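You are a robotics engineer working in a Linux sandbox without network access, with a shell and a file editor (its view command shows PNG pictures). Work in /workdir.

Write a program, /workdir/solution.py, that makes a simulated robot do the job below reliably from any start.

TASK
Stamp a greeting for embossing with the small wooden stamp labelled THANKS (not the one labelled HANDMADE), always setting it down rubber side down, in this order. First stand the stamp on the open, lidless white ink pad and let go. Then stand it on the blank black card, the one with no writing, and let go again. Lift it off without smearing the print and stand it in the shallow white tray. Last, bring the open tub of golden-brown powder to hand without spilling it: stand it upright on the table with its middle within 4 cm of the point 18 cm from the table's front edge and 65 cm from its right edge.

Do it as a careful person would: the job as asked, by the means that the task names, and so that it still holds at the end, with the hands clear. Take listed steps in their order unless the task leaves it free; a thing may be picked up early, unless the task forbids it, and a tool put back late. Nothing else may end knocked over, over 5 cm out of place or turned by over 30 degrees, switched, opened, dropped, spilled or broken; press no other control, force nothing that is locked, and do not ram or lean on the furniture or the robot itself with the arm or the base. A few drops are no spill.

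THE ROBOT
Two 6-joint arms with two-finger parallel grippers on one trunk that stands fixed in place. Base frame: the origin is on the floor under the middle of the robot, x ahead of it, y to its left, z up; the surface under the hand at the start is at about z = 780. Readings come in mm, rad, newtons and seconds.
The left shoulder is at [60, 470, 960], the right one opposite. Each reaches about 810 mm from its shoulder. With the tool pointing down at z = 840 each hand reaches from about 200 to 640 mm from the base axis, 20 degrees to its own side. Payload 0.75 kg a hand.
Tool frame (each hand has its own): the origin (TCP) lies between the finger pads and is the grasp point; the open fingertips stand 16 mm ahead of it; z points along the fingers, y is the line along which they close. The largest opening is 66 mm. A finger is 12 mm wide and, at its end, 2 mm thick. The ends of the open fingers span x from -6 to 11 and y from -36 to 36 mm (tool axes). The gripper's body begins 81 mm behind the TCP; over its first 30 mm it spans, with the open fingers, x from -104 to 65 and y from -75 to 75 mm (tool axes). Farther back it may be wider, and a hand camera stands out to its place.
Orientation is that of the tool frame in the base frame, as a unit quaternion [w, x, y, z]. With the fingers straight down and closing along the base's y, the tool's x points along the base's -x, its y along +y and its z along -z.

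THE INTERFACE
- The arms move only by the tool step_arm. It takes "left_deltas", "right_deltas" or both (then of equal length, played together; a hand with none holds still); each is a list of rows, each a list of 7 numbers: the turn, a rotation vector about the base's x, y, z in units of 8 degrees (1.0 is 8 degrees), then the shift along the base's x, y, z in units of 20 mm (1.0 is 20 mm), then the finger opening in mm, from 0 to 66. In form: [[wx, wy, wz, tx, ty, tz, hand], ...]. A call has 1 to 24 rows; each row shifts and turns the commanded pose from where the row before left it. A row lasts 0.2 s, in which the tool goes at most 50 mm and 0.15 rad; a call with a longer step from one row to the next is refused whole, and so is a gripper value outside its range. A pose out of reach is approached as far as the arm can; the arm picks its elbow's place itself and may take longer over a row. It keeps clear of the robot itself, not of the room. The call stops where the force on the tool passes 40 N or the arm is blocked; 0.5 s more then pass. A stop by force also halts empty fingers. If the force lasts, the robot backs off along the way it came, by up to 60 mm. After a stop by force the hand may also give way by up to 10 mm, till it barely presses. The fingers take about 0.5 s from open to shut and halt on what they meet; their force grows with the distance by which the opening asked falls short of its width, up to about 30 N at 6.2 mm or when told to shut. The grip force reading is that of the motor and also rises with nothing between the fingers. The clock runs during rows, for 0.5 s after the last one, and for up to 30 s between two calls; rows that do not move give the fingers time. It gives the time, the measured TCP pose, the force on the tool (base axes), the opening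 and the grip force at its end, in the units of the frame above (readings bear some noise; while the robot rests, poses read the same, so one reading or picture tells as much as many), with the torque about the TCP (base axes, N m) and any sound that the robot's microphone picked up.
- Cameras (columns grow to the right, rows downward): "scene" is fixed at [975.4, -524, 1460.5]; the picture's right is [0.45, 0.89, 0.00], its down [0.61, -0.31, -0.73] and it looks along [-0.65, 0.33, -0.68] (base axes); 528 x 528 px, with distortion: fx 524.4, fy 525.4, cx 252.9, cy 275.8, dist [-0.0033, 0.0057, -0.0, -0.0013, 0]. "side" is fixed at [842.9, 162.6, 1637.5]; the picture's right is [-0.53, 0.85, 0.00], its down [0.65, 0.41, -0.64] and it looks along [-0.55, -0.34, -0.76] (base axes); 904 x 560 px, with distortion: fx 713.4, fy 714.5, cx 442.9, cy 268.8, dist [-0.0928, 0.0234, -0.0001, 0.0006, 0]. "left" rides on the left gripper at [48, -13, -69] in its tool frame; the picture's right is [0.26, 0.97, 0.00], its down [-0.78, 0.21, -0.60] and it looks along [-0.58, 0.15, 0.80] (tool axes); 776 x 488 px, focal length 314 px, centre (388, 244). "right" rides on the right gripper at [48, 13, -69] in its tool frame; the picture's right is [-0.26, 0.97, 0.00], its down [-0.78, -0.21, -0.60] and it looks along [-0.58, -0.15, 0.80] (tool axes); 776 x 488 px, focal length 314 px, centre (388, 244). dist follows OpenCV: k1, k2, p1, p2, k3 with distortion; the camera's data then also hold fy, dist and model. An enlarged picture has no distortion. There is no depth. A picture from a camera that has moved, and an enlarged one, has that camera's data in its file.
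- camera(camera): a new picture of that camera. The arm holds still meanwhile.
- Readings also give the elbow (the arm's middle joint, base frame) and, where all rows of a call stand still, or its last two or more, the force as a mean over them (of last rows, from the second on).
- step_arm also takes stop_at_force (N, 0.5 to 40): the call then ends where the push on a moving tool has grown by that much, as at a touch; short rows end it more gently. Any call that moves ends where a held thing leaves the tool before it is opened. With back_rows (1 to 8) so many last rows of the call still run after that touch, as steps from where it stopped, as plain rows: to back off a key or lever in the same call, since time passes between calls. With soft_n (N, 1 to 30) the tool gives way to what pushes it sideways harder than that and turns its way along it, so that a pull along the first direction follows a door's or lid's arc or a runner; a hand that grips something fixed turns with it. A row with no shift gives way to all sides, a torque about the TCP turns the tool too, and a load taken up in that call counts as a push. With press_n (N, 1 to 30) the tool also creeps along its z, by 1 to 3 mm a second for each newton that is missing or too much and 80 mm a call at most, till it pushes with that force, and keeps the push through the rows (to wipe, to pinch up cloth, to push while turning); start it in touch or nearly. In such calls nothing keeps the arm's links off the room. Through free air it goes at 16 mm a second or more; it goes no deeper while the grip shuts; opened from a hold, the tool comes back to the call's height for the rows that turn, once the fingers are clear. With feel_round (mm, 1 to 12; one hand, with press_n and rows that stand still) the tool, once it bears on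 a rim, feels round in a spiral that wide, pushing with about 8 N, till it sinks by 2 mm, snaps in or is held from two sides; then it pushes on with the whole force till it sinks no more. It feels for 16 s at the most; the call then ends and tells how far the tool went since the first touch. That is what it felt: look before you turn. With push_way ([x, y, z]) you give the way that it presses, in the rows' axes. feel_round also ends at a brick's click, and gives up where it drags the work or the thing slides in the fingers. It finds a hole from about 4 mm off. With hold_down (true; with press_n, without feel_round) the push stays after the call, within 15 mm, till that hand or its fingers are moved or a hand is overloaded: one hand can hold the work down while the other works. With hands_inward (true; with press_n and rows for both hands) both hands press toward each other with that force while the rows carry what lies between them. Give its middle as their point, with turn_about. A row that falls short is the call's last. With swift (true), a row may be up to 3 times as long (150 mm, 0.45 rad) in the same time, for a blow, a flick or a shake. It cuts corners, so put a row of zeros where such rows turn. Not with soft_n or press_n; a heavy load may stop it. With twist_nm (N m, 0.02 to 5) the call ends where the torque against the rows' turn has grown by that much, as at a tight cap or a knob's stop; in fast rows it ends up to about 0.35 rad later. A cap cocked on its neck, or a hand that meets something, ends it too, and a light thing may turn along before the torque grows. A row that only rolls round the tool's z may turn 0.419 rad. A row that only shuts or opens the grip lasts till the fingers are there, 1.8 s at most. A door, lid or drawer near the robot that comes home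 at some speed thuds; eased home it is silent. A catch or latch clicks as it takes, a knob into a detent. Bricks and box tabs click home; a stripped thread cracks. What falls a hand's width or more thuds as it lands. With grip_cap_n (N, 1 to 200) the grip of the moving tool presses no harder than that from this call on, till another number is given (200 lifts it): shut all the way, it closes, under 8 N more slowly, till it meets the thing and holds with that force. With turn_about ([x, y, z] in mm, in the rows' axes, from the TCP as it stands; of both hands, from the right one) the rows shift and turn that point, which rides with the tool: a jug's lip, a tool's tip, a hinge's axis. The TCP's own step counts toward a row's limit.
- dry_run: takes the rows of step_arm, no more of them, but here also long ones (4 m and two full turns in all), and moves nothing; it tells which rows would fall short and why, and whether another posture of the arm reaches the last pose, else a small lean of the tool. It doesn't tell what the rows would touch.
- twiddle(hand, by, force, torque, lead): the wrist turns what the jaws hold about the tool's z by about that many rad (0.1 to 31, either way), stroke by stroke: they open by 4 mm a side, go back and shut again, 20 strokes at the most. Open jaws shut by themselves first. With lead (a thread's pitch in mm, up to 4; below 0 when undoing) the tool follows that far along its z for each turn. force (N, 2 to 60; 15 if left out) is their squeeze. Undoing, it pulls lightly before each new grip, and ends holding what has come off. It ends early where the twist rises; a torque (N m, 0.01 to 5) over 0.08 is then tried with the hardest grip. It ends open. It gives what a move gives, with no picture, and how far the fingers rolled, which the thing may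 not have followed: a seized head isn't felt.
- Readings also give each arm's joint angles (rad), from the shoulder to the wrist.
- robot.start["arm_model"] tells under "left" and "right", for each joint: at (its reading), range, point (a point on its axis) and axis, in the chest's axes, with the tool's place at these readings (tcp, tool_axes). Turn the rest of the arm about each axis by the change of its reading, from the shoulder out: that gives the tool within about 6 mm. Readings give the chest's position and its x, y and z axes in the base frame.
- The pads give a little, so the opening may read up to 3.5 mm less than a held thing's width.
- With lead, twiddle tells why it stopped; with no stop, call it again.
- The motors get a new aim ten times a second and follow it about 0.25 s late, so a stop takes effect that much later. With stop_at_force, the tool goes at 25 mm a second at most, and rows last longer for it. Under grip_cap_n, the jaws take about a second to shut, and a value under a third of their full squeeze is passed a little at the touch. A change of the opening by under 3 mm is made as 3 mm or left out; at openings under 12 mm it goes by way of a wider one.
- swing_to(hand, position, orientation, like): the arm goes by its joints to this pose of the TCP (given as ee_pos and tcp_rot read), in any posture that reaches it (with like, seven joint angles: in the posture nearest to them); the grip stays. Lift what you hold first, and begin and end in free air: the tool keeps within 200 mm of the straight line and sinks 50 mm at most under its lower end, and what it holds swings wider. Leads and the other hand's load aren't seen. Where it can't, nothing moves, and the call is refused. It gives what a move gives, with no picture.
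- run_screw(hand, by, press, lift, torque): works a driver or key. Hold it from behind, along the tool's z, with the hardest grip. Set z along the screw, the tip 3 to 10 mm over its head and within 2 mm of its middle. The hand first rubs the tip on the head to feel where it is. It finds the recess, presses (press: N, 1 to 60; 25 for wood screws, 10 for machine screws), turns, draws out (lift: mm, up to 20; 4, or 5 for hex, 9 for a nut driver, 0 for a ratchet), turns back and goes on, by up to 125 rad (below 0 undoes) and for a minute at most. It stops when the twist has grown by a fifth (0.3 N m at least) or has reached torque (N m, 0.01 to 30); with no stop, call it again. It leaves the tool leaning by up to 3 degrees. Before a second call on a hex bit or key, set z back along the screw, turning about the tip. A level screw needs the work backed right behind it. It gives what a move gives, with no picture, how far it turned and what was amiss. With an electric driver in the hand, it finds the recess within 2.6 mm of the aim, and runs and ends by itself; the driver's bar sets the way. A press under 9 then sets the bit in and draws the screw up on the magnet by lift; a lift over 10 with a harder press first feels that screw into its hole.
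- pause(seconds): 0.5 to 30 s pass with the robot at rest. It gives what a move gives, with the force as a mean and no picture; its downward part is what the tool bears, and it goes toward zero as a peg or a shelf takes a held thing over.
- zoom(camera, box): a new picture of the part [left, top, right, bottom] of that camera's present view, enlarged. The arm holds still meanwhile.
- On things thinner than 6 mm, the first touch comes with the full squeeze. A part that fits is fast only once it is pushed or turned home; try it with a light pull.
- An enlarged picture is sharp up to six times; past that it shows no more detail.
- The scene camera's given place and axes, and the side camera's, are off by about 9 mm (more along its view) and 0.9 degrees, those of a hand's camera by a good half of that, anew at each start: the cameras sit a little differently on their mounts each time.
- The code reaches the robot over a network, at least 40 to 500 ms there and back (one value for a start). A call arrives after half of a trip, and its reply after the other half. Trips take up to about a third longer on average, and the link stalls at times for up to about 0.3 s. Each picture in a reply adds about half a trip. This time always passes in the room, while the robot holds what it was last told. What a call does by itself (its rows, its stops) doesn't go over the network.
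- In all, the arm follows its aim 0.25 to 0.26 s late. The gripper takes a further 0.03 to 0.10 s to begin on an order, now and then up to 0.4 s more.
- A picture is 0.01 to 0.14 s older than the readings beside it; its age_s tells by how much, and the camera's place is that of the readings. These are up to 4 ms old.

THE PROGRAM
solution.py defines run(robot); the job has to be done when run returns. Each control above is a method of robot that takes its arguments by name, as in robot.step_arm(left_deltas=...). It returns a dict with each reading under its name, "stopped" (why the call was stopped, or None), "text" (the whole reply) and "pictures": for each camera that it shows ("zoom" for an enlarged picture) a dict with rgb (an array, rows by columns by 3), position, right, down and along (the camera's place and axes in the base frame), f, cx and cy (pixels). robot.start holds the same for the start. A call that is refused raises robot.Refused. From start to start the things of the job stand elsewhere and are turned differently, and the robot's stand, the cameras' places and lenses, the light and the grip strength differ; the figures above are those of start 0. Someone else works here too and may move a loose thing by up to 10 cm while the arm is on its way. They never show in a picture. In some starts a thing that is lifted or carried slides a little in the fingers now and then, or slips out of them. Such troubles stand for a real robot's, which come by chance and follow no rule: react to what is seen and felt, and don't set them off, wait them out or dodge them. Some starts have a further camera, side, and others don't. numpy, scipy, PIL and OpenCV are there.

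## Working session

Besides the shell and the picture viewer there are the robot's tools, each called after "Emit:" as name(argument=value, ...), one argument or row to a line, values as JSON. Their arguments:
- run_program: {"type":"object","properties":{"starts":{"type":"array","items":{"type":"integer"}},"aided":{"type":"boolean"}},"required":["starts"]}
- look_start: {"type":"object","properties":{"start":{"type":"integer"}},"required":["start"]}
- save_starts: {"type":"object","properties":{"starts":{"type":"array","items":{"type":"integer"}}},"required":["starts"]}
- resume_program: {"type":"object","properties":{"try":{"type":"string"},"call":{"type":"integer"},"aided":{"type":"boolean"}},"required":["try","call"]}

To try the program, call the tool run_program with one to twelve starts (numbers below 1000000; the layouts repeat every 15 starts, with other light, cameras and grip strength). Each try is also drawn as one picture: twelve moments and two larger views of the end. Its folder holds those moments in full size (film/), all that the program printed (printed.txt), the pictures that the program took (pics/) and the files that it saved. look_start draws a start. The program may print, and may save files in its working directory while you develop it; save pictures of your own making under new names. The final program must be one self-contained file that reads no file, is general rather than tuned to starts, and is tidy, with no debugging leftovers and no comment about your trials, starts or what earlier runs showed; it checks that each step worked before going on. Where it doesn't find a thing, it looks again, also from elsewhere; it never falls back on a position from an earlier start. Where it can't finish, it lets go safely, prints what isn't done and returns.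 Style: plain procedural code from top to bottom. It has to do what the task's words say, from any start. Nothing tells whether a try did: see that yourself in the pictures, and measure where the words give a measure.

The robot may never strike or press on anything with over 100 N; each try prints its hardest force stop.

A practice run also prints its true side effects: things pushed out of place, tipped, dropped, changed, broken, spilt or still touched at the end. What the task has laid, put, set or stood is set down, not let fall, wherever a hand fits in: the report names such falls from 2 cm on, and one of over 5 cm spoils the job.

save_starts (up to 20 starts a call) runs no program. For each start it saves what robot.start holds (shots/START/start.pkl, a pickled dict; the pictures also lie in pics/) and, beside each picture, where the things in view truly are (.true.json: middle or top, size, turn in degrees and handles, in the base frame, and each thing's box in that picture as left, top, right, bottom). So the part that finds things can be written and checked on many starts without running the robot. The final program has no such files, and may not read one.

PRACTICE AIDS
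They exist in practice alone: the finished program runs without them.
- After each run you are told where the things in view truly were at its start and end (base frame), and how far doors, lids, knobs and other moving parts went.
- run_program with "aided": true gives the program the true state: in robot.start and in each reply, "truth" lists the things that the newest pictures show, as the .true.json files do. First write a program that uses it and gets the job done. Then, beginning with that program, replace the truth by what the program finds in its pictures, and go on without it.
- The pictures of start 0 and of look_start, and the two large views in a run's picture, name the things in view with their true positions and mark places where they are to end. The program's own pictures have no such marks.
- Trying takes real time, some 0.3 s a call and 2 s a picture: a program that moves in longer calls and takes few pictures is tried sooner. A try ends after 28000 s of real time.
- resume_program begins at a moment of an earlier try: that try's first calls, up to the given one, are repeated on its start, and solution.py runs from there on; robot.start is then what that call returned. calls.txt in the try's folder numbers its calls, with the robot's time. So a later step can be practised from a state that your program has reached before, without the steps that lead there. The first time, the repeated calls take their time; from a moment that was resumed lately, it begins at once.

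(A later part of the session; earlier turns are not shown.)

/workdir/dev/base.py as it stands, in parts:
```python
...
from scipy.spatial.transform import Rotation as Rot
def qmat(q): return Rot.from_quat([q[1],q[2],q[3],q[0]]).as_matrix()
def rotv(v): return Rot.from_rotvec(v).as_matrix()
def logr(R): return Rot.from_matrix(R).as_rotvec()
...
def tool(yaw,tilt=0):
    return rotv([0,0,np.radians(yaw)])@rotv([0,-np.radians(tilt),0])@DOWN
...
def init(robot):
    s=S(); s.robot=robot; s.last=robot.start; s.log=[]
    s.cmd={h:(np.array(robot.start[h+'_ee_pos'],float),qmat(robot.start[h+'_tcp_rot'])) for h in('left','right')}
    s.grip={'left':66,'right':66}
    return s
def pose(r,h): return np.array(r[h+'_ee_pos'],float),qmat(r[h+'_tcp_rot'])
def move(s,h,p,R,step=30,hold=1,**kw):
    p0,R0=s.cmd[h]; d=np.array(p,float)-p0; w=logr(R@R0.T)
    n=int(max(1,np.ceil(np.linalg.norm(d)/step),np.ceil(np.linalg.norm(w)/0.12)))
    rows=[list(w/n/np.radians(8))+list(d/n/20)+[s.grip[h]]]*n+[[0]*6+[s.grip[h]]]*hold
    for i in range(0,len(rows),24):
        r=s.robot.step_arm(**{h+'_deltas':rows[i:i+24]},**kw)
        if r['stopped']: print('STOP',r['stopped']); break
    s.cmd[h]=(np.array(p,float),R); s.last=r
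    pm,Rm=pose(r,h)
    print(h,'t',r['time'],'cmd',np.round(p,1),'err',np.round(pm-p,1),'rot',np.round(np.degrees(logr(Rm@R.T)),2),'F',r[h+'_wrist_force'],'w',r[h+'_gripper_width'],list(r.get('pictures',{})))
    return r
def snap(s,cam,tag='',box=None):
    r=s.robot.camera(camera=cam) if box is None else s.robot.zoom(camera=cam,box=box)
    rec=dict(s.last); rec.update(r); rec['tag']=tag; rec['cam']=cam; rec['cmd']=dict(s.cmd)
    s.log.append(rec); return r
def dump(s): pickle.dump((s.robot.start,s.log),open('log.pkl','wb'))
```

Emit:
run_program(
  starts=[1,2,3,8],
  aided=true,
)

```text
start 1: the program ran to its end; ended at 89 s after 70 calls; force stops 0; side effects: none; picture: runs/003_start1/film.png
truly, at the start (base frame, mm): thanks wood stamp middle [438.0, -215.0, 793.0], turned 27.0 degrees; clear ink pad middle [312.0, -153.0, 787.0], turned -86.0 degrees; blank black card middle [350.0, -20.0, 780.0], its own corners [[315.0, 19.0, 780.0], [319.0, -63.0, 780.0], [385.0, -59.0, 780.0], [381.0, 23.0, 780.0]], 100% lying open; powder catch tray middle [332.0, 186.0, 791.0], turned 155.0 degrees; champagne powder tub middle [547.0, -239.0, 807.0], turned 116.0 degrees; table front strip top [325.0, -150.0, 780.0], turned -90.0 degrees; left clip middle [569.0, -285.0, 822.0], turned to 62.0 degrees (shut 0.0, open 95.0); powder spoon middle [500.0, -535.0, 787.0], turned 82.0 degrees; right clip middle [524.0, -192.0, 816.0], turned to 96.0 degrees (shut 0.0, open 95.0); heat tool switch middle [576.0, -654.0, 835.0], slid to 0.0 (shut 0.0, open 8.0); heat tool middle [575.0, -651.0, 805.0], turned -82.0 degrees; big dandelion stamp middle [579.0, 69.0, 788.0], turned -90.0 degrees; love stamp middle [568.0, 127.0, 788.0], turned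 -90.0 degrees; clear ink lid middle [700.0, -530.0, 787.0], turned -90.0 degrees; second dandelion stamp middle [580.0, 88.0, 788.0], turned -90.0 degrees; hello stamp middle [589.0, 141.0, 788.0], turned -90.0 degrees
truly, at the end (base frame, mm): thanks wood stamp middle [438.0, -215.0, 793.0], turned 27.0 degrees; clear ink pad middle [312.0, -153.0, 787.0], turned -86.0 degrees; blank black card middle [350.0, -20.0, 780.0], its own corners [[315.0, 19.0, 780.0], [319.0, -63.0, 780.0], [385.0, -59.0, 780.0], [381.0, 23.0, 780.0]], 100% lying open; powder catch tray middle [332.0, 186.0, 791.0], turned 155.0 degrees; champagne powder tub middle [547.0, -239.0, 807.0], turned 116.0 degrees; table front strip top [325.0, -150.0, 780.0], turned -90.0 degrees; thank you stamp middle [550.0, 119.0, 788.0], turned -90.0 degrees; love stamp middle [568.0, 127.0, 788.0], turned -90.0 degrees; hello stamp middle [589.0, 141.0, 788.0], turned -90.0 degrees; second dandelion stamp middle [580.0, 88.0, 788.0], turned -90.0 degrees; dandelion seed stamp middle [568.0, 56.0, 788.0], turned -90.0 degrees; big dandelion stamp middle [579.0, 69.0, 788.0], turned -90.0 degrees; clear stamp sheet middle [608.0, 117.0, 786.0], turned -66.0 degrees; wish stamp middle [626.0, 151.0, 788.0], turned -90.0 degrees; sage ink lid middle [620.0, 235.0, 793.0], turned -85.0 degrees; puffball stamp middle [633.0, 82.0, 788.0], turned -90.0 degrees
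truly, parts that move: left clip turns from 0 (shut) to 95 (open) degrees: 62 at the start, 62 to 62 on the way, 62 at the end; right clip turns from 0 (shut) to 95 (open) degrees: 96 at the start, 96 to 96 on the way, 96 at the end; heat tool switch slides from 0 (shut) to 8 (open) mm: 0 at the start, 0 to 0 on the way, 0 at the end; spare tub left clip turns from 0 (shut) to 95 (open) degrees: -0 at the start, -0 to -0 on the way, -0 at the end; buttons tub left clip turns from 0 (shut) to 95 (open) degrees: -0 at the start, -0 to -0 on the way, -0 at the end
5.9 []
right t 33.3 cmd [ 640 -300  900] err [ 2.1 -0.3  3.1] rot [ 0.23 -0.06  0.2 ] F [2.1, 0.6, 5.8] w 65.9 []
right t 35.2 cmd [ 520 -330  880] err [ -2.3  -1.6 -13.1] rot [-0.12  1.66  0.06] F [15.7, 3.8, -4.3] w 65.9 []
right t 38.4 cmd [ 450 -300  880] err [-3.5 -2.8  0.6] rot [ 0.7   0.93 -0.45] F [-12.8, -6.2, -0.7] w 65.9 []
right t 43.0 cmd [ 450 -300  880] err [-2.2 -1.2 -0.4] rot [-0.54 -0.18  0.19] F [-9.6, -3.8, -1.6] w 65.9 []
right t 46.6 cmd [ 300 -220  860] err [-0.7 -1.8 -5.3] rot [-0.4   0.95 -0.27] F [10.2, 9.3, -4.6] w 65.9 []
right t 49.8 cmd [ 300 -220  880] err [-3.1 -4.5 -8.5] rot [-1.55  0.44  0.29] F [1.6, 0.7, -8.7] w 65.9 []
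right t 53.4 cmd [ 380 -550 1000] err [-0.4  2.9  3.4] rot [ 0.21 -0.55  0.06] F [-11.9, 3.6, -5.6] w 65.9 []
right t 55.6 cmd [ 350 -720 1000] err [-1.9  2.6 -2.5] rot [0.25 0.03 0.52] F [-9.7, 8.1, -3.0] w 65.9 []
right t 58.0 cmd [ 350 -850 1000] err [-0.4  3.2 -0.1] rot [-0.09  0.08  0.35] F [-11.0, 14.9, -5.7] w 65.9 []
right t 61.8 cmd [ 330 -450 1040] err [ 2.6 -1.3 -3.5] rot [ 0.34  0.34 -0.23] F [12.7, 0.4, 3.6] w 65.9 []
left t 63.2 cmd [ 400  400 1020] err [-5.9  1.9  8.1] rot [-1.08  0.69 -0.07] F [-11.6, 1.3, -3.7] w 65.9 []
left t 65.5 cmd [ 400  250 1000] err [-1.2  4.5  9.2] rot [-1.16  0.52  0.99] F [-13.9, 9.2, -4.8] w 65.9 []
left t 67.2 cmd [ 400  150 1000] err [-3.   2.4  8.5] rot [-0.77  0.25  0.2 ] F [-12.7, 13.1, -4.2] w 65.9 []
left t 69.6 cmd [350. 100. 980.] err [-0.7  1.  -6.3] rot [0.71 2.53 0.34] F [13.1, -15.4, 1.8] w 65.9 []
left t 71.4 cmd [330.  20. 920.] err [-0.3  3.2  9.1] rot [-0.58  1.16 -0.16] F [1.7, -0.8, 6.9] w 65.9 []
left t 73.0 cmd [350. -20. 860.] err [-0.3  5.4  5.8] rot [-0.16  1.65 -0.61] F [-7.8, 12.9, 3.5] w 65.9 []
left t 74.3 cmd [350. -20. 880.] err [ -1.8   6.4 -11.8] rot [ 0.86  2.42 -0.74] F [-2.2, 3.2, -6.8] w 65.9 []
left t 75.9 cmd [350. -20. 860.] err [0.5 5.9 2.7] rot [-0.25  1.   -0.55] F [4.3, -5.7, 2.4] w 65.9 []
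left t 77.8 cmd [350. 100. 900.] err [-2.8  0.5 -6.9] rot [ 0.39  2.03 -0.21] F [9.6, -14.0, -5.3] w 65.9 []
left t 80.2 cmd [400. 100. 900.] err [-4.1  2.6  7.3] rot [-0.06  2.12  0.02] F [-14.4, 12.7, -2.3] w 65.9 []
left t 83.0 cmd [400 150 900] err [-4.3  4.9 -6.5] rot [ 0.02  2.34 -0.63] F [12.1, -10.8, -2.5] w 65.9 []
left t 86.0 cmd [400 150 900] err [-3.6  3.5  7.1] rot [-0.52 -0.42 -0.41] F [-12.4, 11.0, -2.5] w 65.9 []
left t 88.8 cmd [500 150 900] err [-3.7  1.6  8.6] rot [-0.91  0.59 -0.64] F [0.4, -1.4, 5.6] w 65.9 []

start 2: the program ran to its end; ended at 97 s after 70 calls; force stops 0; side effects: none; picture: runs/003_start2/film.png
truly, at the start (base frame, mm): thanks wood stamp middle [408.0, -272.0, 793.0], turned -96.0 degrees; clear ink pad middle [285.0, -282.0, 787.0], turned -85.0 degrees; blank black card middle [400.0, -120.0, 780.0], its own corners [[365.0, -81.0, 780.0], [369.0, -163.0, 780.0], [435.0, -159.0, 780.0], [431.0, -77.0, 780.0]], 100% lying open; powder catch tray middle [329.0, 140.0, 791.0], turned 29.0 degrees; champagne powder tub middle [660.0, -341.0, 807.0], turned 36.0 degrees; table front strip top [375.0, -250.0, 780.0], turned -90.0 degrees; thank you stamp middle [600.0, 19.0, 788.0], turned -90.0 degrees; love stamp middle [618.0, 27.0, 788.0], turned -90.0 degrees; left clip middle [619.0, -370.0, 822.0], turned to 62.0 degrees (shut 0.0, open 95.0); big dandelion stamp middle [629.0, -31.0, 788.0], turned -90.0 degrees; second dandelion stamp middle [630.0, -12.0, 788.0], turned -90.0 degrees; hello stamp middle [639.0, 41.0, 788.0], turned -90.0 degrees; powder spoon middle [550.0, -635.0, 787.0], turned 82.0 degrees; clear stamp sheet middle [658.0, 17.0, 786.0], turned -66.0 degrees; puffball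 stamp middle [683.0, -18.0, 788.0], turned -90.0 degrees; wish stamp middle [676.0, 51.0, 788.0], turned -90.0 degrees
truly, at the end (base frame, mm): thanks wood stamp middle [408.0, -272.0, 793.0], turned -96.0 degrees; clear ink pad middle [285.0, -282.0, 787.0], turned -85.0 degrees; blank black card middle [400.0, -120.0, 780.0], its own corners [[365.0, -81.0, 780.0], [369.0, -163.0, 780.0], [435.0, -159.0, 780.0], [431.0, -77.0, 780.0]], 100% lying open; powder catch tray middle [329.0, 140.0, 791.0], turned 29.0 degrees; champagne powder tub middle [660.0, -341.0, 807.0], turned 36.0 degrees; table front strip top [375.0, -250.0, 780.0], turned -90.0 degrees; blank cream card middle [565.0, 250.0, 780.0], its own corners [[535.0, 297.0, 780.0], [529.0, 207.0, 780.0], [595.0, 203.0, 780.0], [601.0, 293.0, 780.0]], 100% lying open; thank you stamp middle [600.0, 19.0, 788.0], turned -90.0 degrees; sage ink lid middle [670.0, 135.0, 793.0], turned -85.0 degrees; love stamp middle [618.0, 27.0, 788.0], turned -90.0 degrees; sage ink pad middle [670.0, 135.0, 787.0], turned -85.0 degrees; hello stamp middle [639.0, 41.0, 788.0], turned -90.0 degrees; coral ink lid middle [670.0, 250.0, 793.0], turned -94.0 degrees; coral ink pad middle [670.0, 250.0, 787.0], turned -94.0 degrees; wish stamp middle [676.0, 51.0, 788.0], turned -90.0 degrees; clear stamp sheet middle [658.0, 17.0, 786.0], turned -66.0 degrees
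truly, parts that move: left clip turns from 0 (shut) to 95 (open) degrees: 62 at the start, 62 to 62 on the way, 62 at the end; right clip turns from 0 (shut) to 95 (open) degrees: 96 at the start, 96 to 96 on the way, 96 at the end; heat tool switch slides from 0 (shut) to 8 (open) mm: 0 at the start, 0 to 0 on the way, 0 at the end
0] err [-1.2  2.6 -1.2] rot [0.28 0.06 0.45] F [0.7, 1.3, 6.2] w 66.0 []
right t 38.0 cmd [ 520 -330  880] err [ -2.5  -1.9 -18.6] rot [-0.33  2.08  0.16] F [17.2, 4.5, -4.4] w 66.0 []
right t 41.5 cmd [ 450 -300  880] err [-2.8 -2.6 -2.5] rot [ 0.62  0.86 -0.36] F [-13.6, -7.1, -0.8] w 66.0 []
right t 46.3 cmd [ 450 -300  880] err [-1.  -1.5 -2.6] rot [-0.18 -0.18  0.09] F [-1.5, -1.5, 0.9] w 66.0 []
right t 50.1 cmd [ 300 -220  860] err [-0.8 -2.6 -9.8] rot [-0.79  1.28 -0.27] F [11.4, 10.6, -4.3] w 66.0 []
right t 53.6 cmd [ 300 -220  880] err [ -3.3  -4.5 -11.9] rot [-1.68  0.94  0.04] F [3.5, 3.4, -8.3] w 66.0 []
right t 57.5 cmd [ 380 -550 1000] err [-1.9  2.2 -1.1] rot [ 0.35 -0.33  0.05] F [-13.3, 4.3, -5.7] w 66.0 []
right t 60.0 cmd [ 350 -720 1000] err [-1.5  2.9 -2.1] rot [0.62 0.02 0.42] F [-10.2, 10.4, -2.5] w 66.0 []
right t 62.6 cmd [ 350 -850 1000] err [ 0.5  3.1 -4.4] rot [ 0.01 -0.16  0.68] F [-13.2, 17.1, -6.8] w 66.0 []
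right t 66.7 cmd [ 330 -450 1040] err [ 2.4  2.1 -7.8] rot [ 0.34  1.15 -0.23] F [8.8, -0.3, -2.1] w 66.0 []
left t 68.2 cmd [ 400  400 1020] err [-5.1 -0.7  9.7] rot [-1.29  0.94  0.04] F [-14.4, 2.2, -5.5] w 66.0 []
left t 70.6 cmd [ 400  250 1000] err [-0.2  1.7  9.9] rot [-0.74  0.77  0.82] F [-16.8, 12.0, -7.1] w 66.0 []
left t 72.7 cmd [ 400  150 1000] err [-1.1  3.9  9.6] rot [-0.64  0.59 -0.05] F [-16.7, 14.3, -7.6] w 66.0 []
left t 75.3 cmd [400.   0. 980.] err [-0.3  3.5  4.5] rot [-0.15  1.58  0.05] F [-17.4, 24.6, -7.6] w 66.0 []
left t 77.3 cmd [380. -80. 920.] err [-0.8  1.4  9.3] rot [-0.56  1.33 -0.2 ] F [4.1, -5.2, 7.0] w 66.0 []
left t 79.1 cmd [ 400. -120.  860.] err [-2.   4.1 -0.1] rot [ 0.25  1.61 -0.52] F [-8.2, 15.4, 1.4] w 66.0 []
left t 80.6 cmd [ 400. -120.  880.] err [-1.8  3.2 -3.7] rot [ 0.25  1.61 -0.52] F [-16.6, 28.1, -3.5] w 66.0 []
left t 82.5 cmd [ 400. -120.  860.] err [ -1.9   6.4 -22.6] rot [ 1.6   2.12 -0.54] F [17.8, -33.4, -3.2] w 66.0 []
left t 84.7 cmd [400.   0. 900.] err [ -1.9   1.3 -13.6] rot [ 0.96  2.   -0.13] F [14.1, -20.1, -3.7] w 66.0 []
left t 87.2 cmd [450.   0. 900.] err [-11.9   3.2   4.5] rot [-1.01  1.76  7.48] F [-6.6, 7.2, 1.0] w 66.0 []
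left t 90.3 cmd [400 150 900] err [-12.    2.5  -3.5] rot [-2.28  2.22  6.65] F [12.7, -11.6, -2.8] w 66.0 []
left t 93.6 cmd [400 150 900] err [-13.8   3.2   8.5] rot [ 1.04 -1.58  6.69] F [-13.3, 11.6, -2.3] w 66.0 []
left t 96.7 cmd [500 150 900] err [-10.9   2.7   9.1] rot [-3.03  0.66  6.74] F [4.5, -4.2, 5.3] w 66.0 []

start 3: the program ran to its end; ended at 88 s after 70 calls; force stops 0; side effects: none; picture: runs/003_start3/film.png
truly, at the start (base frame, mm): thanks wood stamp middle [433.0, -294.0, 793.0], turned -20.0 degrees; clear ink pad middle [371.0, -175.0, 787.0], turned -95.0 degrees; blank black card middle [450.0, -70.0, 780.0], its own corners [[415.0, -31.0, 780.0], [419.0, -113.0, 780.0], [485.0, -109.0, 780.0], [481.0, -27.0, 780.0]], 100% lying open; powder catch tray middle [386.0, 133.0, 791.0], turned -175.0 degrees; champagne powder tub middle [685.0, -322.0, 807.0], turned 163.0 degrees; table front strip top [425.0, -200.0, 780.0], turned -90.0 degrees; thank you stamp middle [650.0, 69.0, 788.0], turned -90.0 degrees; right clip middle [635.0, -307.0, 816.0], turned to 96.0 degrees (shut 0.0, open 95.0); powder spoon middle [600.0, -585.0, 787.0], turned 82.0 degrees; love stamp middle [668.0, 77.0, 788.0], turned -90.0 degrees; big dandelion stamp middle [679.0, 19.0, 788.0], turned -90.0 degrees; second dandelion stamp middle [680.0, 38.0, 788.0], turned -90.0 degrees; hello stamp middle [689.0, 91.0, 788.0], turned -90.0 degrees; clear stamp sheet middle [708.0, 67.0, 786.0], turned -66.0 degrees; small word stamp middle [715.0, 25.0, 788.0], turned -90.0 degrees; left clip middle [734.0, -337.0, 822.0], turned to 62.0 degrees (shut 0.0, open 95.0)
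truly, at the end (base frame, mm): thanks wood stamp middle [433.0, -294.0, 793.0], turned -20.0 degrees; clear ink pad middle [371.0, -175.0, 787.0], turned -95.0 degrees; blank black card middle [450.0, -70.0, 780.0], its own corners [[415.0, -31.0, 780.0], [419.0, -113.0, 780.0], [485.0, -109.0, 780.0], [481.0, -27.0, 780.0]], 100% lying open; powder catch tray middle [386.0, 133.0, 791.0], turned -175.0 degrees; champagne powder tub middle [685.0, -322.0, 807.0], turned 163.0 degrees; table front strip top [425.0, -200.0, 780.0], turned -90.0 degrees; thank you stamp middle [650.0, 69.0, 788.0], turned -90.0 degrees; love stamp middle [668.0, 77.0, 788.0], turned -90.0 degrees; blank cream card middle [615.0, 300.0, 780.0], its own corners [[585.0, 347.0, 780.0], [579.0, 257.0, 780.0], [645.0, 253.0, 780.0], [651.0, 342.0, 780.0]], 100% lying open; hello stamp middle [689.0, 91.0, 788.0], turned -90.0 degrees; second dandelion stamp middle [680.0, 38.0, 788.0], turned -90.0 degrees; sage ink lid middle [720.0, 185.0, 793.0], turned -85.0 degrees; sage ink pad middle [720.0, 185.0, 787.0], turned -85.0 degrees; clear stamp sheet middle [708.0, 67.0, 786.0], turned -66.0 degrees; big dandelion stamp middle [679.0, 19.0, 788.0], turned -90.0 degrees; wish stamp middle [726.0, 101.0, 788.0], turned -90.0 degrees
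truly, parts that move: right clip turns from 0 (shut) to 95 (open) degrees: 96 at the start, 96 to 96 on the way, 96 at the end; left clip turns from 0 (shut) to 95 (open) degrees: 62 at the start, 62 to 62 on the way, 62 at the end; heat tool switch slides from 0 (shut) to 8 (open) mm: 0 at the start, 0 to 0 on the way, 0 at the end
300  900] err [-1.1  0.3  1.7] rot [ 0.22 -0.32  0.43] F [3.8, 1.9, 5.3] w 65.9 []
right t 34.5 cmd [ 520 -330  880] err [ -2.1   0.2 -13.4] rot [-0.17  1.4  -0.07] F [16.0, 4.7, -4.0] w 65.9 []
right t 37.7 cmd [ 450 -300  880] err [-3.6 -3.   0.1] rot [ 1.01  0.59 -0.45] F [-14.1, -6.9, -0.1] w 65.9 []
right t 42.4 cmd [ 450 -300  880] err [-3.4 -3.   0.1] rot [-1.01 -0.15  0.09] F [-11.4, -6.3, -0.4] w 65.9 []
right t 46.0 cmd [ 300 -220  860] err [-2.8 -1.4 -3.6] rot [-0.74  0.56 -0.52] F [10.3, 10.1, -3.1] w 65.9 []
right t 49.2 cmd [ 300 -220  880] err [-5.4 -5.1 -8.1] rot [-1.97  0.65  0.29] F [-0.8, -1.0, -8.0] w 65.9 []
right t 52.8 cmd [ 380 -550 1000] err [-5.2  1.4  3. ] rot [ 0.04 -0.18  0.19] F [-12.9, 3.8, -4.7] w 65.9 []
right t 54.9 cmd [ 350 -720 1000] err [-4.7  3.5  2.1] rot [-0.03  0.25  0.63] F [-10.5, 10.1, -3.6] w 65.9 []
right t 57.4 cmd [ 350 -850 1000] err [-2.6  2.2 -1.7] rot [-0.18  0.31  0.52] F [-12.6, 16.7, -6.1] w 65.9 []
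right t 61.1 cmd [ 330 -450 1040] err [ 3.8 -2.8 -2.7] rot [ 0.11  0.34 -0.11] F [11.1, -1.0, 2.8] w 65.9 []
left t 62.6 cmd [ 400  400 1020] err [-4.6  0.8 10. ] rot [-1.09  0.57  0.04] F [-13.5, 1.1, -5.4] w 65.9 []
left t 64.7 cmd [ 400  250 1000] err [-1.3  2.7  9. ] rot [-1.12  0.76  0.75] F [-16.0, 10.7, -7.5] w 65.9 []
left t 66.5 cmd [ 400  150 1000] err [-0.2  3.2  8. ] rot [-0.75  0.49  0.19] F [-16.9, 15.8, -7.2] w 65.9 []
left t 68.7 cmd [450.  50. 980.] err [-2.4  2.   5.2] rot [-0.29  1.75  0.29] F [-19.3, 20.9, -6.5] w 65.9 []
left t 70.5 cmd [430. -30. 920.] err [-1.4  3.8 -5.5] rot [ 0.42  2.14 -0.38] F [10.7, -12.7, 2.8] w 65.9 []
left t 72.1 cmd [450. -70. 860.] err [-1.8  6.3  4.3] rot [-0.02  1.87 -0.3 ] F [-16.6, 22.9, 1.4] w 65.9 []
left t 73.2 cmd [450. -70. 880.] err [-1.6  5.1 -5.5] rot [ 0.21  2.01 -0.4 ] F [-15.0, 20.3, -3.0] w 65.9 []
left t 74.8 cmd [450. -70. 860.] err [-0.5  4.9 -9.7] rot [ 0.28  1.54 -0.64] F [4.2, -4.6, -1.5] w 65.9 []
left t 76.8 cmd [450.  50. 900.] err [ -3.    0.5 -14.2] rot [ 0.15  2.26 -0.22] F [16.8, -18.3, -2.8] w 65.9 []
left t 79.0 cmd [500.  50. 900.] err [-8.6  1.1  7.3] rot [-1.77  1.32  6.45] F [-13.8, 11.3, -0.7] w 65.9 []
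left t 81.7 cmd [400 150 900] err [-9.1  2.8 -3.3] rot [-1.89  2.38  5.73] F [13.7, -11.7, -2.0] w 65.9 []
left t 84.7 cmd [400 150 900] err [-10.3   1.6   7.6] rot [ 1.12 -1.34  6.  ] F [-14.7, 12.5, -2.6] w 65.9 []
left t 87.4 cmd [500 150 900] err [-10.2   1.3   3. ] rot [-2.74  1.11  5.54] F [3.5, -4.6, 3.0] w 65.9 []

start 8: the program ran to its end; ended at 99 s after 70 calls; force stops 0; side effects: none; picture: runs/003_start8/film.png
truly, at the start (base frame, mm): thanks wood stamp middle [373.0, -288.0, 793.0], turned -44.0 degrees; clear ink pad middle [288.0, -182.0, 787.0], turned -13.0 degrees; blank black card middle [350.0, -70.0, 780.0], its own corners [[315.0, -31.0, 780.0], [319.0, -113.0, 780.0], [385.0, -109.0, 780.0], [381.0, -27.0, 780.0]], 100% lying open; powder catch tray middle [379.0, 168.0, 791.0], turned 86.0 degrees; champagne powder tub middle [659.0, -328.0, 807.0], turned -93.0 degrees; table front strip top [325.0, -200.0, 780.0], turned -90.0 degrees; big dandelion stamp middle [579.0, 19.0, 788.0], turned -90.0 degrees; love stamp middle [568.0, 77.0, 788.0], turned -90.0 degrees; second dandelion stamp middle [580.0, 38.0, 788.0], turned -90.0 degrees; right clip middle [656.0, -381.0, 816.0], turned to 96.0 degrees (shut 0.0, open 95.0); powder spoon middle [500.0, -585.0, 787.0], turned 82.0 degrees; clear stamp sheet middle [608.0, 67.0, 786.0], turned -66.0 degrees; left clip middle [662.0, -277.0, 822.0], turned to 62.0 degrees (shut 0.0, open 95.0); wish stamp middle [626.0, 101.0, 788.0], turned -90.0 degrees; sage ink lid middle [620.0, 185.0, 793.0], turned -85.0 degrees; sage ink pad middle [620.0, 185.0, 787.0], turned -85.0 degrees
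truly, at the end (base frame, mm): thanks wood stamp middle [373.0, -288.0, 793.0], turned -44.0 degrees; clear ink pad middle [288.0, -182.0, 787.0], turned -13.0 degrees; blank black card middle [350.0, -70.0, 780.0], its own corners [[315.0, -31.0, 780.0], [319.0, -113.0, 780.0], [385.0, -109.0, 780.0], [381.0, -27.0, 780.0]], 100% lying open; powder catch tray middle [379.0, 168.0, 791.0], turned 86.0 degrees; champagne powder tub middle [659.0, -328.0, 807.0], turned -93.0 degrees; table front strip top [325.0, -200.0, 780.0], turned -90.0 degrees; thank you stamp middle [550.0, 69.0, 788.0], turned -90.0 degrees; love stamp middle [568.0, 77.0, 788.0], turned -90.0 degrees; hello stamp middle [589.0, 91.0, 788.0], turned -90.0 degrees; sage ink lid middle [620.0, 185.0, 793.0], turned -85.0 degrees; second dandelion stamp middle [580.0, 38.0, 788.0], turned -90.0 degrees; clear stamp sheet middle [608.0, 67.0, 786.0], turned -66.0 degrees; wish stamp middle [626.0, 101.0, 788.0], turned -90.0 degrees; sage ink pad middle [620.0, 185.0, 787.0], turned -85.0 degrees; big dandelion stamp middle [579.0, 19.0, 788.0], turned -90.0 degrees; dandelion seed stamp middle [568.0, 6.0, 788.0], turned -90.0 degrees
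truly, parts that move: right clip turns from 0 (shut) to 95 (open) degrees: 96 at the start, 96 to 96 on the way, 96 at the end; left clip turns from 0 (shut) to 95 (open) degrees: 62 at the start, 62 to 62 on the way, 62 at the end; heat tool switch slides from 0 (shut) to 8 (open) mm: 0 at the start, 0 to 0 on the way, 0 at the end; buttons tub left clip turns from 0 (shut) to 95 (open) degrees: -0 at the start, -0 to -0 on the way, -0 at the end
ight t 36.9 cmd [ 640 -300  900] err [-2.   1.5  1.9] rot [ 0.45 -0.03  0.25] F [4.8, 2.4, 5.0] w 65.9 []
right t 39.1 cmd [ 520 -330  880] err [ -3.3  -2.3 -11.7] rot [-0.21  1.64 -0.08] F [16.5, 3.8, -3.1] w 65.9 []
right t 42.6 cmd [ 450 -300  880] err [-3.9 -3.   0.5] rot [ 0.46  1.03 -0.52] F [-14.6, -7.4, -0.9] w 65.9 []
right t 47.5 cmd [ 450 -300  880] err [-1.9 -1.2  0.2] rot [-0.51 -0.07  0.23] F [-1.3, -1.3, 0.4] w 65.9 []
right t 51.4 cmd [ 300 -220  860] err [-1.5 -3.2 -4.6] rot [-0.54  1.27 -0.12] F [10.8, 9.6, -3.2] w 65.9 []
right t 55.0 cmd [ 300 -220  880] err [-4.4 -4.4 -7. ] rot [-1.59  0.8   0.04] F [-0.7, -3.0, -9.3] w 65.9 []
right t 58.8 cmd [ 380 -550 1000] err [-2.8  2.2  1.4] rot [ 0.58 -0.36  0.03] F [-12.7, 3.8, -6.2] w 65.9 []
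right t 61.3 cmd [ 350 -720 1000] err [-1.5  3.3  1. ] rot [0.44 0.2  0.52] F [-10.5, 10.3, -4.2] w 65.9 []
right t 64.1 cmd [ 350 -850 1000] err [ 0.5  3.3 -1.2] rot [-0.09  0.08  0.68] F [-12.2, 16.7, -7.6] w 65.9 []
right t 68.2 cmd [ 330 -450 1040] err [ 1.5 -0.3 -1.3] rot [ 0.34  0.46 -0.11] F [9.2, -2.0, -0.3] w 65.9 []
left t 69.7 cmd [ 400  400 1020] err [-4.  -1.1  8.1] rot [-1.23  0.36  0.04] F [-14.4, 3.2, -4.8] w 65.9 []
left t 72.2 cmd [ 400  250 1000] err [-0.5  0.6  7.5] rot [-0.94  0.95  0.74] F [-16.0, 11.2, -6.7] w 65.9 []
left t 74.2 cmd [ 400  150 1000] err [-0.1  2.1  7.8] rot [-0.66  0.36 -0.05] F [-16.8, 15.3, -5.6] w 65.9 []
left t 76.9 cmd [350.  50. 980.] err [  1.6  -0.7 -10.3] rot [1.07 2.46 0.22] F [15.8, -20.7, 3.3] w 65.9 []
left t 79.0 cmd [330. -30. 920.] err [ 1.1 -0.3 10.4] rot [-0.92  1.17 -0.24] F [1.8, -2.3, 7.2] w 65.9 []
left t 80.8 cmd [350. -70. 860.] err [-1.8  4.8  3.8] rot [ 0.02  1.63 -0.54] F [-11.2, 19.1, 1.3] w 65.9 []
left t 82.3 cmd [350. -70. 880.] err [ -1.7   4.8 -10.2] rot [ 0.86  2.1  -0.53] F [-4.9, 10.1, -4.2] w 65.9 []
left t 84.3 cmd [350. -70. 860.] err [1.7 0.4 6.6] rot [-0.84  0.7  -0.51] F [2.5, -4.8, 5.3] w 65.9 []
left t 86.5 cmd [350.  50. 900.] err [-0.8  0.1 -9.2] rot [0.54 1.88 0.02] F [10.8, -16.7, -4.2] w 65.9 []
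left t 89.2 cmd [400.  50. 900.] err [-3.1  0.7  5.4] rot [ 0.31  2.09 -0.13] F [-18.4, 19.1, -3.2] w 65.9 []
left t 92.3 cmd [400 150 900] err [-1.9 -0.2 -5. ] rot [ 0.21  2.15 -0.67] F [13.2, -12.6, -3.6] w 65.9 []
left t 95.6 cmd [400 150 900] err [-2.2  1.1  7.6] rot [-0.5  -0.54 -0.05] F [-14.2, 12.6, -1.9] w 65.9 []
left t 98.7 cmd [500 150 900] err [-0.2 -1.  10.1] rot [-1.45  0.53 -0.5 ] F [-0.2, 0.3, 4.9] w 65.9 []
```

```bash
cd /workdir; export OMP_NUM_THREADS=1 OPENBLAS_NUM_THREADS=1; (for s in 1 2; do for h in right left; do python3 dev/ba1.py runs/003_start$s $h > runs/003_start$s/ba_$h.txt 2>&1; done; done) & (for s in 3 8; do for h in right left; do python3 dev/ba1.py runs/003_start$s $h > runs/003_start$s/ba_$h.txt 2>&1; done; done); wait; head -qn1 runs/003_start*/ba_*.txt; cat runs/003_start2/ba_right.txt | cut -c1-130
```

```text
cards [] med res 0.4127077073680744 card res 0.2346820760273646
cards [3, 4, 8] med res 0.3089808037886139 card res 0.059312908862259484
cards [9] med res 0.22036478033776669 card res 0.04773831686497232
cards [3, 4, 8, 14, 16] med res 0.2772729326958717 card res 0.07114273802021902
cards [] med res 0.3475963841992688 card res 0.2130090857829635
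cards [3, 4, 5, 6, 16] med res 0.25262783274222544 card res 0.08084162107026174
cards [] med res 0.35924659430969774 card res 0.2953699603135439
cards [3, 4, 8] med res 0.2292828228668474 card res 0.07355331865057702
cards [3, 4, 8, 14, 16] med res 0.2772729326958717 card res 0.07114273802021902
[400, -400, 1020] 0 0      dcam [ 5.2 -8.1 -5. ] dtcp [ 1.7 -5.1 -7.4] rot [0.25 2.85 3.25] tool [-0.81  2.75 -3.25]
[400, -400, 1020] -20 -20  dcam [ 1.9 -8.4 -3.4] dtcp [-1.2 -5.2 -4.6] rot [1.49 2.64 3.28] tool [ 0.06  2.83 -3.46]
[380, -250, 1000] 0 -15    dcam [ 6.4 -9.3 -3.8] dtcp [ 1.4 -7.9 -5.4] rot [-0.06  3.31  3.09] tool [-0.92  2.8  -3.44]
[380.0, -150.0, 960] 0 5   dcam [ 9.7 -7.3 -5.6] dtcp [ 5.2 -6.4 -8.3] rot [-1.44  2.39  3.28] tool [-0.96  2.73 -3.18]
[380.0, -150.0, 900] 0 0   dcam [ 8.7 -7.6 -5.9] dtcp [ 4.1 -6.9 -8.3] rot [-1.28  2.52  3.17] tool [-0.9   2.7  -3.15]
[400.0, -120.0, 850] 0 0   dcam [ 9.1 -7.3 -6. ] dtcp [ 4.5 -6.8 -8.4] rot [-1.29  2.57  3.11] tool [-0.91  2.75 -3.1 ]
[400.0, -120.0, 870] 0 0   dcam [ 9.  -7.4 -6.3] dtcp [ 4.3 -6.8 -8.6] rot [-1.2   2.6   3.15] tool [-0.94  2.69 -3.15]
[400.0, -120.0, 850] -60 0 dcam [  5.3 -10.6  -7. ] dtcp [ 3.6 -9.9 -8.3] rot [-1.33  2.4   3.08] tool [ 1.83  2.01 -3.1 ]
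[400.0, -120.0, 850] 50 0  dcam [ 8.8 -2.6 -7.5] dtcp [ 2.9 -4.  -8.8] rot [-1.3   2.59  3.19] tool [-2.71  1.08 -3.17]
[400.0, -120.0, 850] 0 25  dcam [11.2 -4.7 -7.8] dtcp [  7.7  -3.7 -11.1] rot [-2.15  1.65  2.89] tool [-0.83  2.73 -2.75]
[400.0, 0.0, 900] 0 25     dcam [12.  -4.1 -7. ] dtcp [  8.3  -3.3 -10.3] rot [-2.43  1.21  3.02] tool [-0.86  2.69 -2.92]
[600, -250, 950] 0 20      dcam [-20.2  -0.3 -18.9] dtcp [-19.8  -3.  -19.1] rot [ 0.11  0.22 -2.33] tool [0.62 0.14 2.25]
[640, -300, 900] 0 25      dcam [-22.    0.  -17.5] dtcp [-22.   -3.6 -18.3] rot [-0.22  0.54 -2.72] tool [1.21 0.57 2.45]
[520, -330, 880] 0 25      dcam [ 9.7 -7.  -7.7] dtcp [  7.   -4.5 -11.1] rot [-1.32  2.57  2.92] tool [-0.67  2.86 -2.87]
[450, -300, 880] 60 0      dcam [ 8.4 -2.7 -7.6] dtcp [ 2.1 -2.3 -8.6] rot [-0.34  2.96  3.15] tool [-2.93  0.74 -3.12]
[450, -300, 880] -60 0     dcam [ 2.1 -9.7 -7.3] dtcp [ 0.8 -8.5 -8.5] rot [-0.36  2.73  3.08] tool [ 1.9   1.98 -3.09]
[300, -220, 860] 0 0       dcam [ 8.3 -7.9 -6.1] dtcp [ 3.7 -7.5 -8.4] rot [-1.23  2.58  3.  ] tool [-0.92  2.7  -3.  ]
[300, -220, 880] -70 0     dcam [  3.7 -11.4  -7. ] dtcp [  2.3 -10.9  -7.9] rot [-1.21  2.52  2.99] tool [ 2.13  1.72 -3.04]
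[380, -550, 1000] 0 -10    dcam [ 2.8 -6.8 -4.2] dtcp [ 0.4 -2.6 -6.1] rot [1.9  2.42 3.13] tool [-0.72  2.83 -3.28]
[350, -720, 1000] 0 0      dcam [ 1.9 -2.7 -5.3] dtcp [ 2.1  1.2 -7.3] rot [1.86 1.51 3.15] tool [-0.41  2.38 -3.14]
[350, -850, 1000] -30 0    dcam [-0.4 -1.2 -4.8] dtcp [ 1.   1.  -6.4] rot [1.98 1.03 3.17] tool [ 0.74  2.11 -3.16]
```

```bash
cd /workdir; cat > dev/fitm.py <<'E'
from base import *
import glob
from scipy.optimize import least_squares
J=[0,1,3,4,5,6]
def chain(m,q):
    R=np.eye(3);t=np.zeros(3);A=[];P=[]
    for j in J:
        a=np.array(m['axis'][j]);a=a/np.linalg.norm(a);p=np.array(m['point'][j])+[0,0,960]
        A.append(R@a);P.append(R@p+t)
        r=rotv(a*(q[j]-m['at'][j])); t=t+R@(p-r@p); R=R@r
    return np.array(A),np.array(P),R@(np.array(m['tcp'])+[0,0,960])+t
def design(m,r,h,c0,mode):
    A,P,tcp=chain(m,r[h+'_joint angles']); p,Rt=pose(r,h)
    tw=[np.r_[np.cross(a,c0-pp),a] for a,pp in zip(A,P)]
    cols=[t*np.radians(1) for t in tw]
    cols+=[np.r_[Rt[:,k],0,0,0] for k in range(3)]+[np.r_[0,0,0,Rt[:,k]*np.radians(1)] for k in range(3)]
    names=['q0','q1','q3','q4','q5','q6','mx','my','mz','rx','ry','rz']
    ms=[(0.8,(P[1]+P[2])/2,1),(0.9,(P[2]+P[4])/2,2),(1.0,P[4]+(tcp-P[4])*.45,4)]
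    tau=[sum(mm*9.8e-3*np.cross(c-P[k],[0,0,-1])@A[k] for mm,c,l in ms if l>=k or k<=2 and l>=k) for k in range(6)]
    if 'g' in mode:
        cols+=[tw[k]*np.radians(1)*tau[k] for k in (1,2,3,4)]; names+=['g1','g3','g4','g5']
    if 'b' in mode:
        cols+=[tw[k]*np.radians(1)*np.tanh(tau[k]/.05) for k in (3,4)]; names+=['b4','b5']
    if 's' in mode:
        q=np.array(r[h+'_joint angles'])[J]
        cols+=[tw[k]*np.radians(1)*(q[k]-[0,.5,1,0,1.5,0][k]) for k in range(6)]; names+=['s0','s1','s3','s4','s5','s6']
    if 'w' in mode:
        cols+=[np.r_[np.eye(3)[k],0,0,0] for k in range(3)]+[np.r_[np.cross(np.eye(3)[k],c0-P[1]),np.eye(3)[k]]*np.radians(1) for k in range(2)]; names+=['wx','wy','wz','wrx','wry']
    return np.array(cols).T,names
if __name__=='__main__':
  np.set_printoptions(suppress=True,linewidth=200)
  for f in sorted(glob.glob('runs/*/true_right.pkl'))+['runs/003_start2/true_left.pkl']:
    h='right' if 'right' in f else 'left'
    st,L,C0,C=pickle.load(open(f,'rb'))
    print(f)
    for mode in ('','g','gb','gs','gw'):
        D=[];Y=[]
        for r,(c0,R0),(c,R) in zip(L,C0,C):
            d,names=design(st['arm_model'][h],r,h,c0,mode); D.append(d);Y.append(np.r_[c-c0,logr(R@R0.T)])
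        D=np.array(D);Y=np.array(Y);W=np.array([1,1,1,200,200,200.])
        pri=np.array([1/3 if n[0]=='m' else 1/.4 if n[0]=='r' else 1/2 for n in names])*.3
        s=least_squares(lambda x:np.r_[((D@x-Y)*W).ravel(),x*pri],np.zeros(len(names)),loss='cauchy',f_scale=1)
        e=(D@s.x-Y)*[1,1,1,57.3,57.3,57.3]
        print('  %-3s'%mode,'p75',np.round(np.percentile(np.abs(e),75,axis=0),2),' '.join('%s=%.2f'%a for a in zip(names,s.x)) if mode in('g',) else '')
E
python3 dev/fitm.py
```

```text
runs/002_start0/true_right.pkl
      p75 [0.38 0.68 0.45 0.06 0.05 0.03] 
  g   p75 [0.37 0.65 0.34 0.04 0.07 0.03] q0=-0.49 q1=0.52 q3=-0.28 q4=1.17 q5=0.45 q6=-2.95 mx=0.07 my=2.61 mz=6.81 rx=0.20 ry=-0.36 rz=-0.14 g1=-0.02 g3=-0.00 g4=0.42 g5=0.00
  gb  p75 [0.37 0.65 0.34 0.04 0.07 0.03] 
  gs  p75 [0.38 0.33 0.28 0.05 0.07 0.07] 
  gw  p75 [0.2  0.2  0.24 0.03 0.04 0.02] 
runs/003_start1/true_right.pkl
      p75 [4.13 1.44 1.13 0.37 0.28 0.1 ] 
  g   p75 [3.82 1.65 1.12 0.38 0.23 0.11] q0=-0.79 q1=1.18 q3=-1.07 q4=1.04 q5=1.50 q6=0.62 mx=1.12 my=0.69 mz=4.01 rx=0.04 ry=-0.50 rz=0.00 g1=-0.03 g3=0.09 g4=-1.78 g5=0.04
  gb  p75 [3.77 1.62 1.06 0.36 0.23 0.11] 
  gs  p75 [1.57 1.61 0.58 0.47 0.29 0.06] 
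  gw  p75 [0.52 1.09 0.66 0.21 0.4  0.1 ] 
runs/003_start2/true_right.pkl
      p75 [1.73 3.33 1.11 0.35 0.22 0.12] 
  g   p75 [1.89 3.6  0.46 0.28 0.23 0.12] q0=-0.90 q1=2.00 q3=-1.44 q4=0.66 q5=3.09 q6=-4.19 mx=-2.68 my=-2.48 mz=6.41 rx=-0.28 ry=-0.04 rz=-0.08 g1=-0.10 g3=-0.04 g4=2.96 g5=-0.26
  gb  p75 [1.89 3.6  0.47 0.27 0.21 0.12] 
  gs  p75 [2.   1.72 0.5  0.29 0.26 0.26] 
  gw  p75 [0.41 0.46 0.44 0.13 0.12 0.07] 
runs/003_start3/true_right.pkl
      p75 [2.35 1.32 2.12 0.1  0.42 0.15] 
  g   p75 [2.16 1.16 2.17 0.1  0.33 0.16] q0=-1.84 q1=-0.66 q3=0.48 q4=4.97 q5=-0.79 q6=-1.22 mx=-8.41 my=-0.39 mz=1.90 rx=-0.10 ry=-0.34 rz=0.02 g1=0.01 g3=0.07 g4=1.27 g5=0.18
  gb  p75 [2.16 1.16 2.15 0.1  0.36 0.16] 
  gs  p75 [1.14 1.96 2.26 0.06 0.3  0.17] 
  gw  p75 [0.65 0.34 1.25 0.06 0.32 0.13] 
runs/003_start8/true_right.pkl
      p75 [0.86 1.13 0.9  0.14 0.2  0.04] 
  g   p75 [0.72 1.15 0.48 0.13 0.1  0.04] q0=0.34 q1=-0.49 q3=0.74 q4=-0.99 q5=0.75 q6=-0.36 mx=-5.76 my=-2.17 mz=7.11 rx=-0.11 ry=0.09 rz=-0.04 g1=0.07 g3=-0.34 g4=1.60 g5=0.34
  gb  p75 [0.71 1.16 0.48 0.13 0.1  0.05] 
  gs  p75 [0.55 0.7  0.36 0.12 0.09 0.12] 
  gw  p75 [0.59 0.76 0.42 0.11 0.09 0.05] 
runs/003_start2/true_left.pkl
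      p75 [0.62 2.12 0.82 0.06 0.08 0.05] 
  g   p75 [0.62 2.02 0.95 0.05 0.09 0.05] q0=-0.09 q1=0.40 q3=-0.75 q4=-0.82 q5=1.97 q6=-1.76 mx=-8.47 my=2.77 mz=8.33 rx=0.85 ry=-0.40 rz=0.07 g1=0.02 g3=-0.01 g4=0.55 g5=-0.15
  gb  p75 [0.59 1.95 0.97 0.06 0.1  0.05] 
  gs  p75 [0.39 0.69 0.27 0.08 0.09 0.09] 
  gw  p75 [0.23 0.93 1.02 0.05 0.07 0.05] 
```

```bash
cd /workdir; sed -i "s/for mode in ('','g','gb','gs','gw'):/for mode in ('w','gw','gsw'):/; s/if mode in('g',) else/if mode in('w',) else/" dev/fitm.py; python3 dev/fitm.py
```

```text
runs/002_start0/true_right.pkl
  w   p75 [0.23 0.2  0.28 0.03 0.04 0.02] q0=-0.34 q1=-0.06 q3=0.28 q4=1.19 q5=0.41 q6=-2.84 mx=0.39 my=2.66 mz=6.78 rx=0.21 ry=-0.40 rz=-0.12 wx=2.89 wy=-0.31 wz=-0.94 wrx=0.01 wry=-0.09
  gw  p75 [0.2  0.2  0.24 0.03 0.04 0.02] 
  gsw p75 [0.17 0.18 0.26 0.03 0.03 0.02] 
runs/003_start1/true_right.pkl
  w   p75 [0.81 1.05 0.77 0.2  0.39 0.1 ] q0=-0.17 q1=0.97 q3=-0.25 q4=1.30 q5=1.17 q6=1.14 mx=0.32 my=0.73 mz=7.82 rx=0.08 ry=-0.32 rz=0.03 wx=4.72 wy=-4.48 wz=3.72 wrx=0.11 wry=-0.42
  gw  p75 [0.52 1.09 0.66 0.21 0.4  0.1 ] 
  gsw p75 [0.5  1.03 0.72 0.21 0.14 0.06] 
runs/003_start2/true_right.pkl
  w   p75 [0.35 0.61 0.52 0.1  0.11 0.08] q0=-0.15 q1=-0.02 q3=-0.71 q4=0.59 q5=3.08 q6=-3.42 mx=-2.69 my=-2.59 mz=9.43 rx=-0.21 ry=-0.01 rz=-0.08 wx=6.68 wy=-2.63 wz=0.39 wrx=-0.10 wry=0.41
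  gw  p75 [0.41 0.46 0.44 0.13 0.12 0.07] 
  gsw p75 [0.22 0.25 0.36 0.1  0.09 0.04] 
runs/003_start3/true_right.pkl
  w   p75 [0.61 0.32 1.28 0.1  0.43 0.13] q0=-1.57 q1=0.07 q3=0.07 q4=4.88 q5=-0.51 q6=-0.86 mx=-8.82 my=-0.21 mz=2.03 rx=-0.06 ry=-0.28 rz=-0.04 wx=-1.35 wy=-3.37 wz=-0.49 wrx=0.27 wry=-0.21
  gw  p75 [0.65 0.34 1.25 0.06 0.32 0.13] 
  gsw p75 [0.45 0.31 1.3  0.05 0.32 0.14] 
runs/003_start8/true_right.pkl
  w   p75 [0.81 0.85 0.4  0.07 0.14 0.06] q0=0.21 q1=0.33 q3=-1.10 q4=-0.90 q5=0.76 q6=-0.52 mx=-6.11 my=-2.10 mz=5.51 rx=-0.12 ry=0.12 rz=-0.04 wx=-2.45 wy=-1.09 wz=-0.54 wrx=-0.18 wry=0.06
  gw  p75 [0.59 0.76 0.42 0.11 0.09 0.05] 
  gsw p75 [0.35 0.46 0.38 0.1  0.1  0.05] 
runs/003_start2/true_left.pkl
  w   p75 [0.35 1.32 1.01 0.05 0.1  0.06] q0=-0.02 q1=1.01 q3=-0.60 q4=-0.91 q5=1.28 q6=-1.68 mx=-7.52 my=1.40 mz=12.50 rx=0.78 ry=-0.35 rz=0.08 wx=0.59 wy=2.77 wz=8.43 wrx=-0.12 wry=0.08
  gw  p75 [0.23 0.93 1.02 0.05 0.07 0.05] 
  gsw p75 [0.32 0.22 0.21 0.05 0.06 0.02] 
```

```bash
cd /workdir; sed -i "s/^    print(h,'t',r\['time'\]/    LOG(h,'t',r['time']/; s/^def qmat/def LOG(*a): print(*a,file=open('dbg.txt','a'))\ndef qmat/" dev/base.py; cat > dev/e3.py <<'E'
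def run(robot):
    s=init(robot)
    T={t['name']:t for t in robot.start['truth']}
    def rad(h,p): return np.degrees(np.arctan2(p[1]-(470 if h=='left' else -470),p[0]-60))
    def zoom_at(P,size,tag):
        p=s.log[-1]['pictures'].get('right') or s.pic
        s.pic=p
        d=np.array(P)-p['position']; z=d@p['along']; u=388+p['f']*(d@p['right'])/z; v=244+p['f']*(d@p['down'])/z
        h=min(243,size*p['f']/z); w=h*776/488; u=np.clip(u,w,776-w); v=np.clip(v,h,488-h)
        snap(s,'right',tag,[int(u-w),int(v-h),int(u+w),int(v+h)])
    move(s,'left',[330,400,1040],tool(0))
    tub=np.array(T['champagne powder tub']['centre']); st=np.array(T['thanks wood stamp']['centre']); pad=np.array(T['clear ink pad']['centre'])
    cx,cy,_=T['blank black card']['centre']
    for p,y,t,look in [([400,-400,1020],0,0,None),([cx-20,cy-30,960],0,5,None),([cx-20,cy-30,900],0,0,None),(st+[0,0,60],-35,0,(st+[0,0,13],25)),(st+[0,0,40],-35,0,(st+[0,0,13],20)),(st+[-90,0,40],-35,20,(st,25)),(pad+[0,0,100],-30,0,(pad,60)),(pad+[-60,0,60],-30,10,(pad,50)),
        ([450,-350,980],0,0,None),([520,-350,900],0,0,(tub,70)),([520,-350,830],0,20,(tub,50)),([580,-350,900],0,0,(tub,70)),([640,-350,950],0,-20,(tub,70)),([620,-420,900],50,0,(tub,70)),([610,-480,840],70,10,(tub,60)),([600,-240,850],-80,10,(tub,60))]:
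        if t==-20: p=[520,-350,1000]
        p=np.array(p,float)
        if look is not None and np.linalg.norm(s.cmd['right'][0]-p)>100: move(s,'right',s.cmd['right'][0]*[1,1,0]+[0,0,max(900,s.cmd['right'][0][2])],s.cmd['right'][1]); move(s,'right',p*[1,1,0]+[0,0,max(900,p[2])],tool(rad('right',p)+y,t))
        move(s,'right',p,tool(rad('right',p)+y,t)); snap(s,'right',f'{p} {y} {t}')
        if look is not None: zoom_at(look[0],look[1],'zoom')
    dump(s)
E
cat dev/base.py dev/e3.py > solution.py
```

```text
(no output)
```

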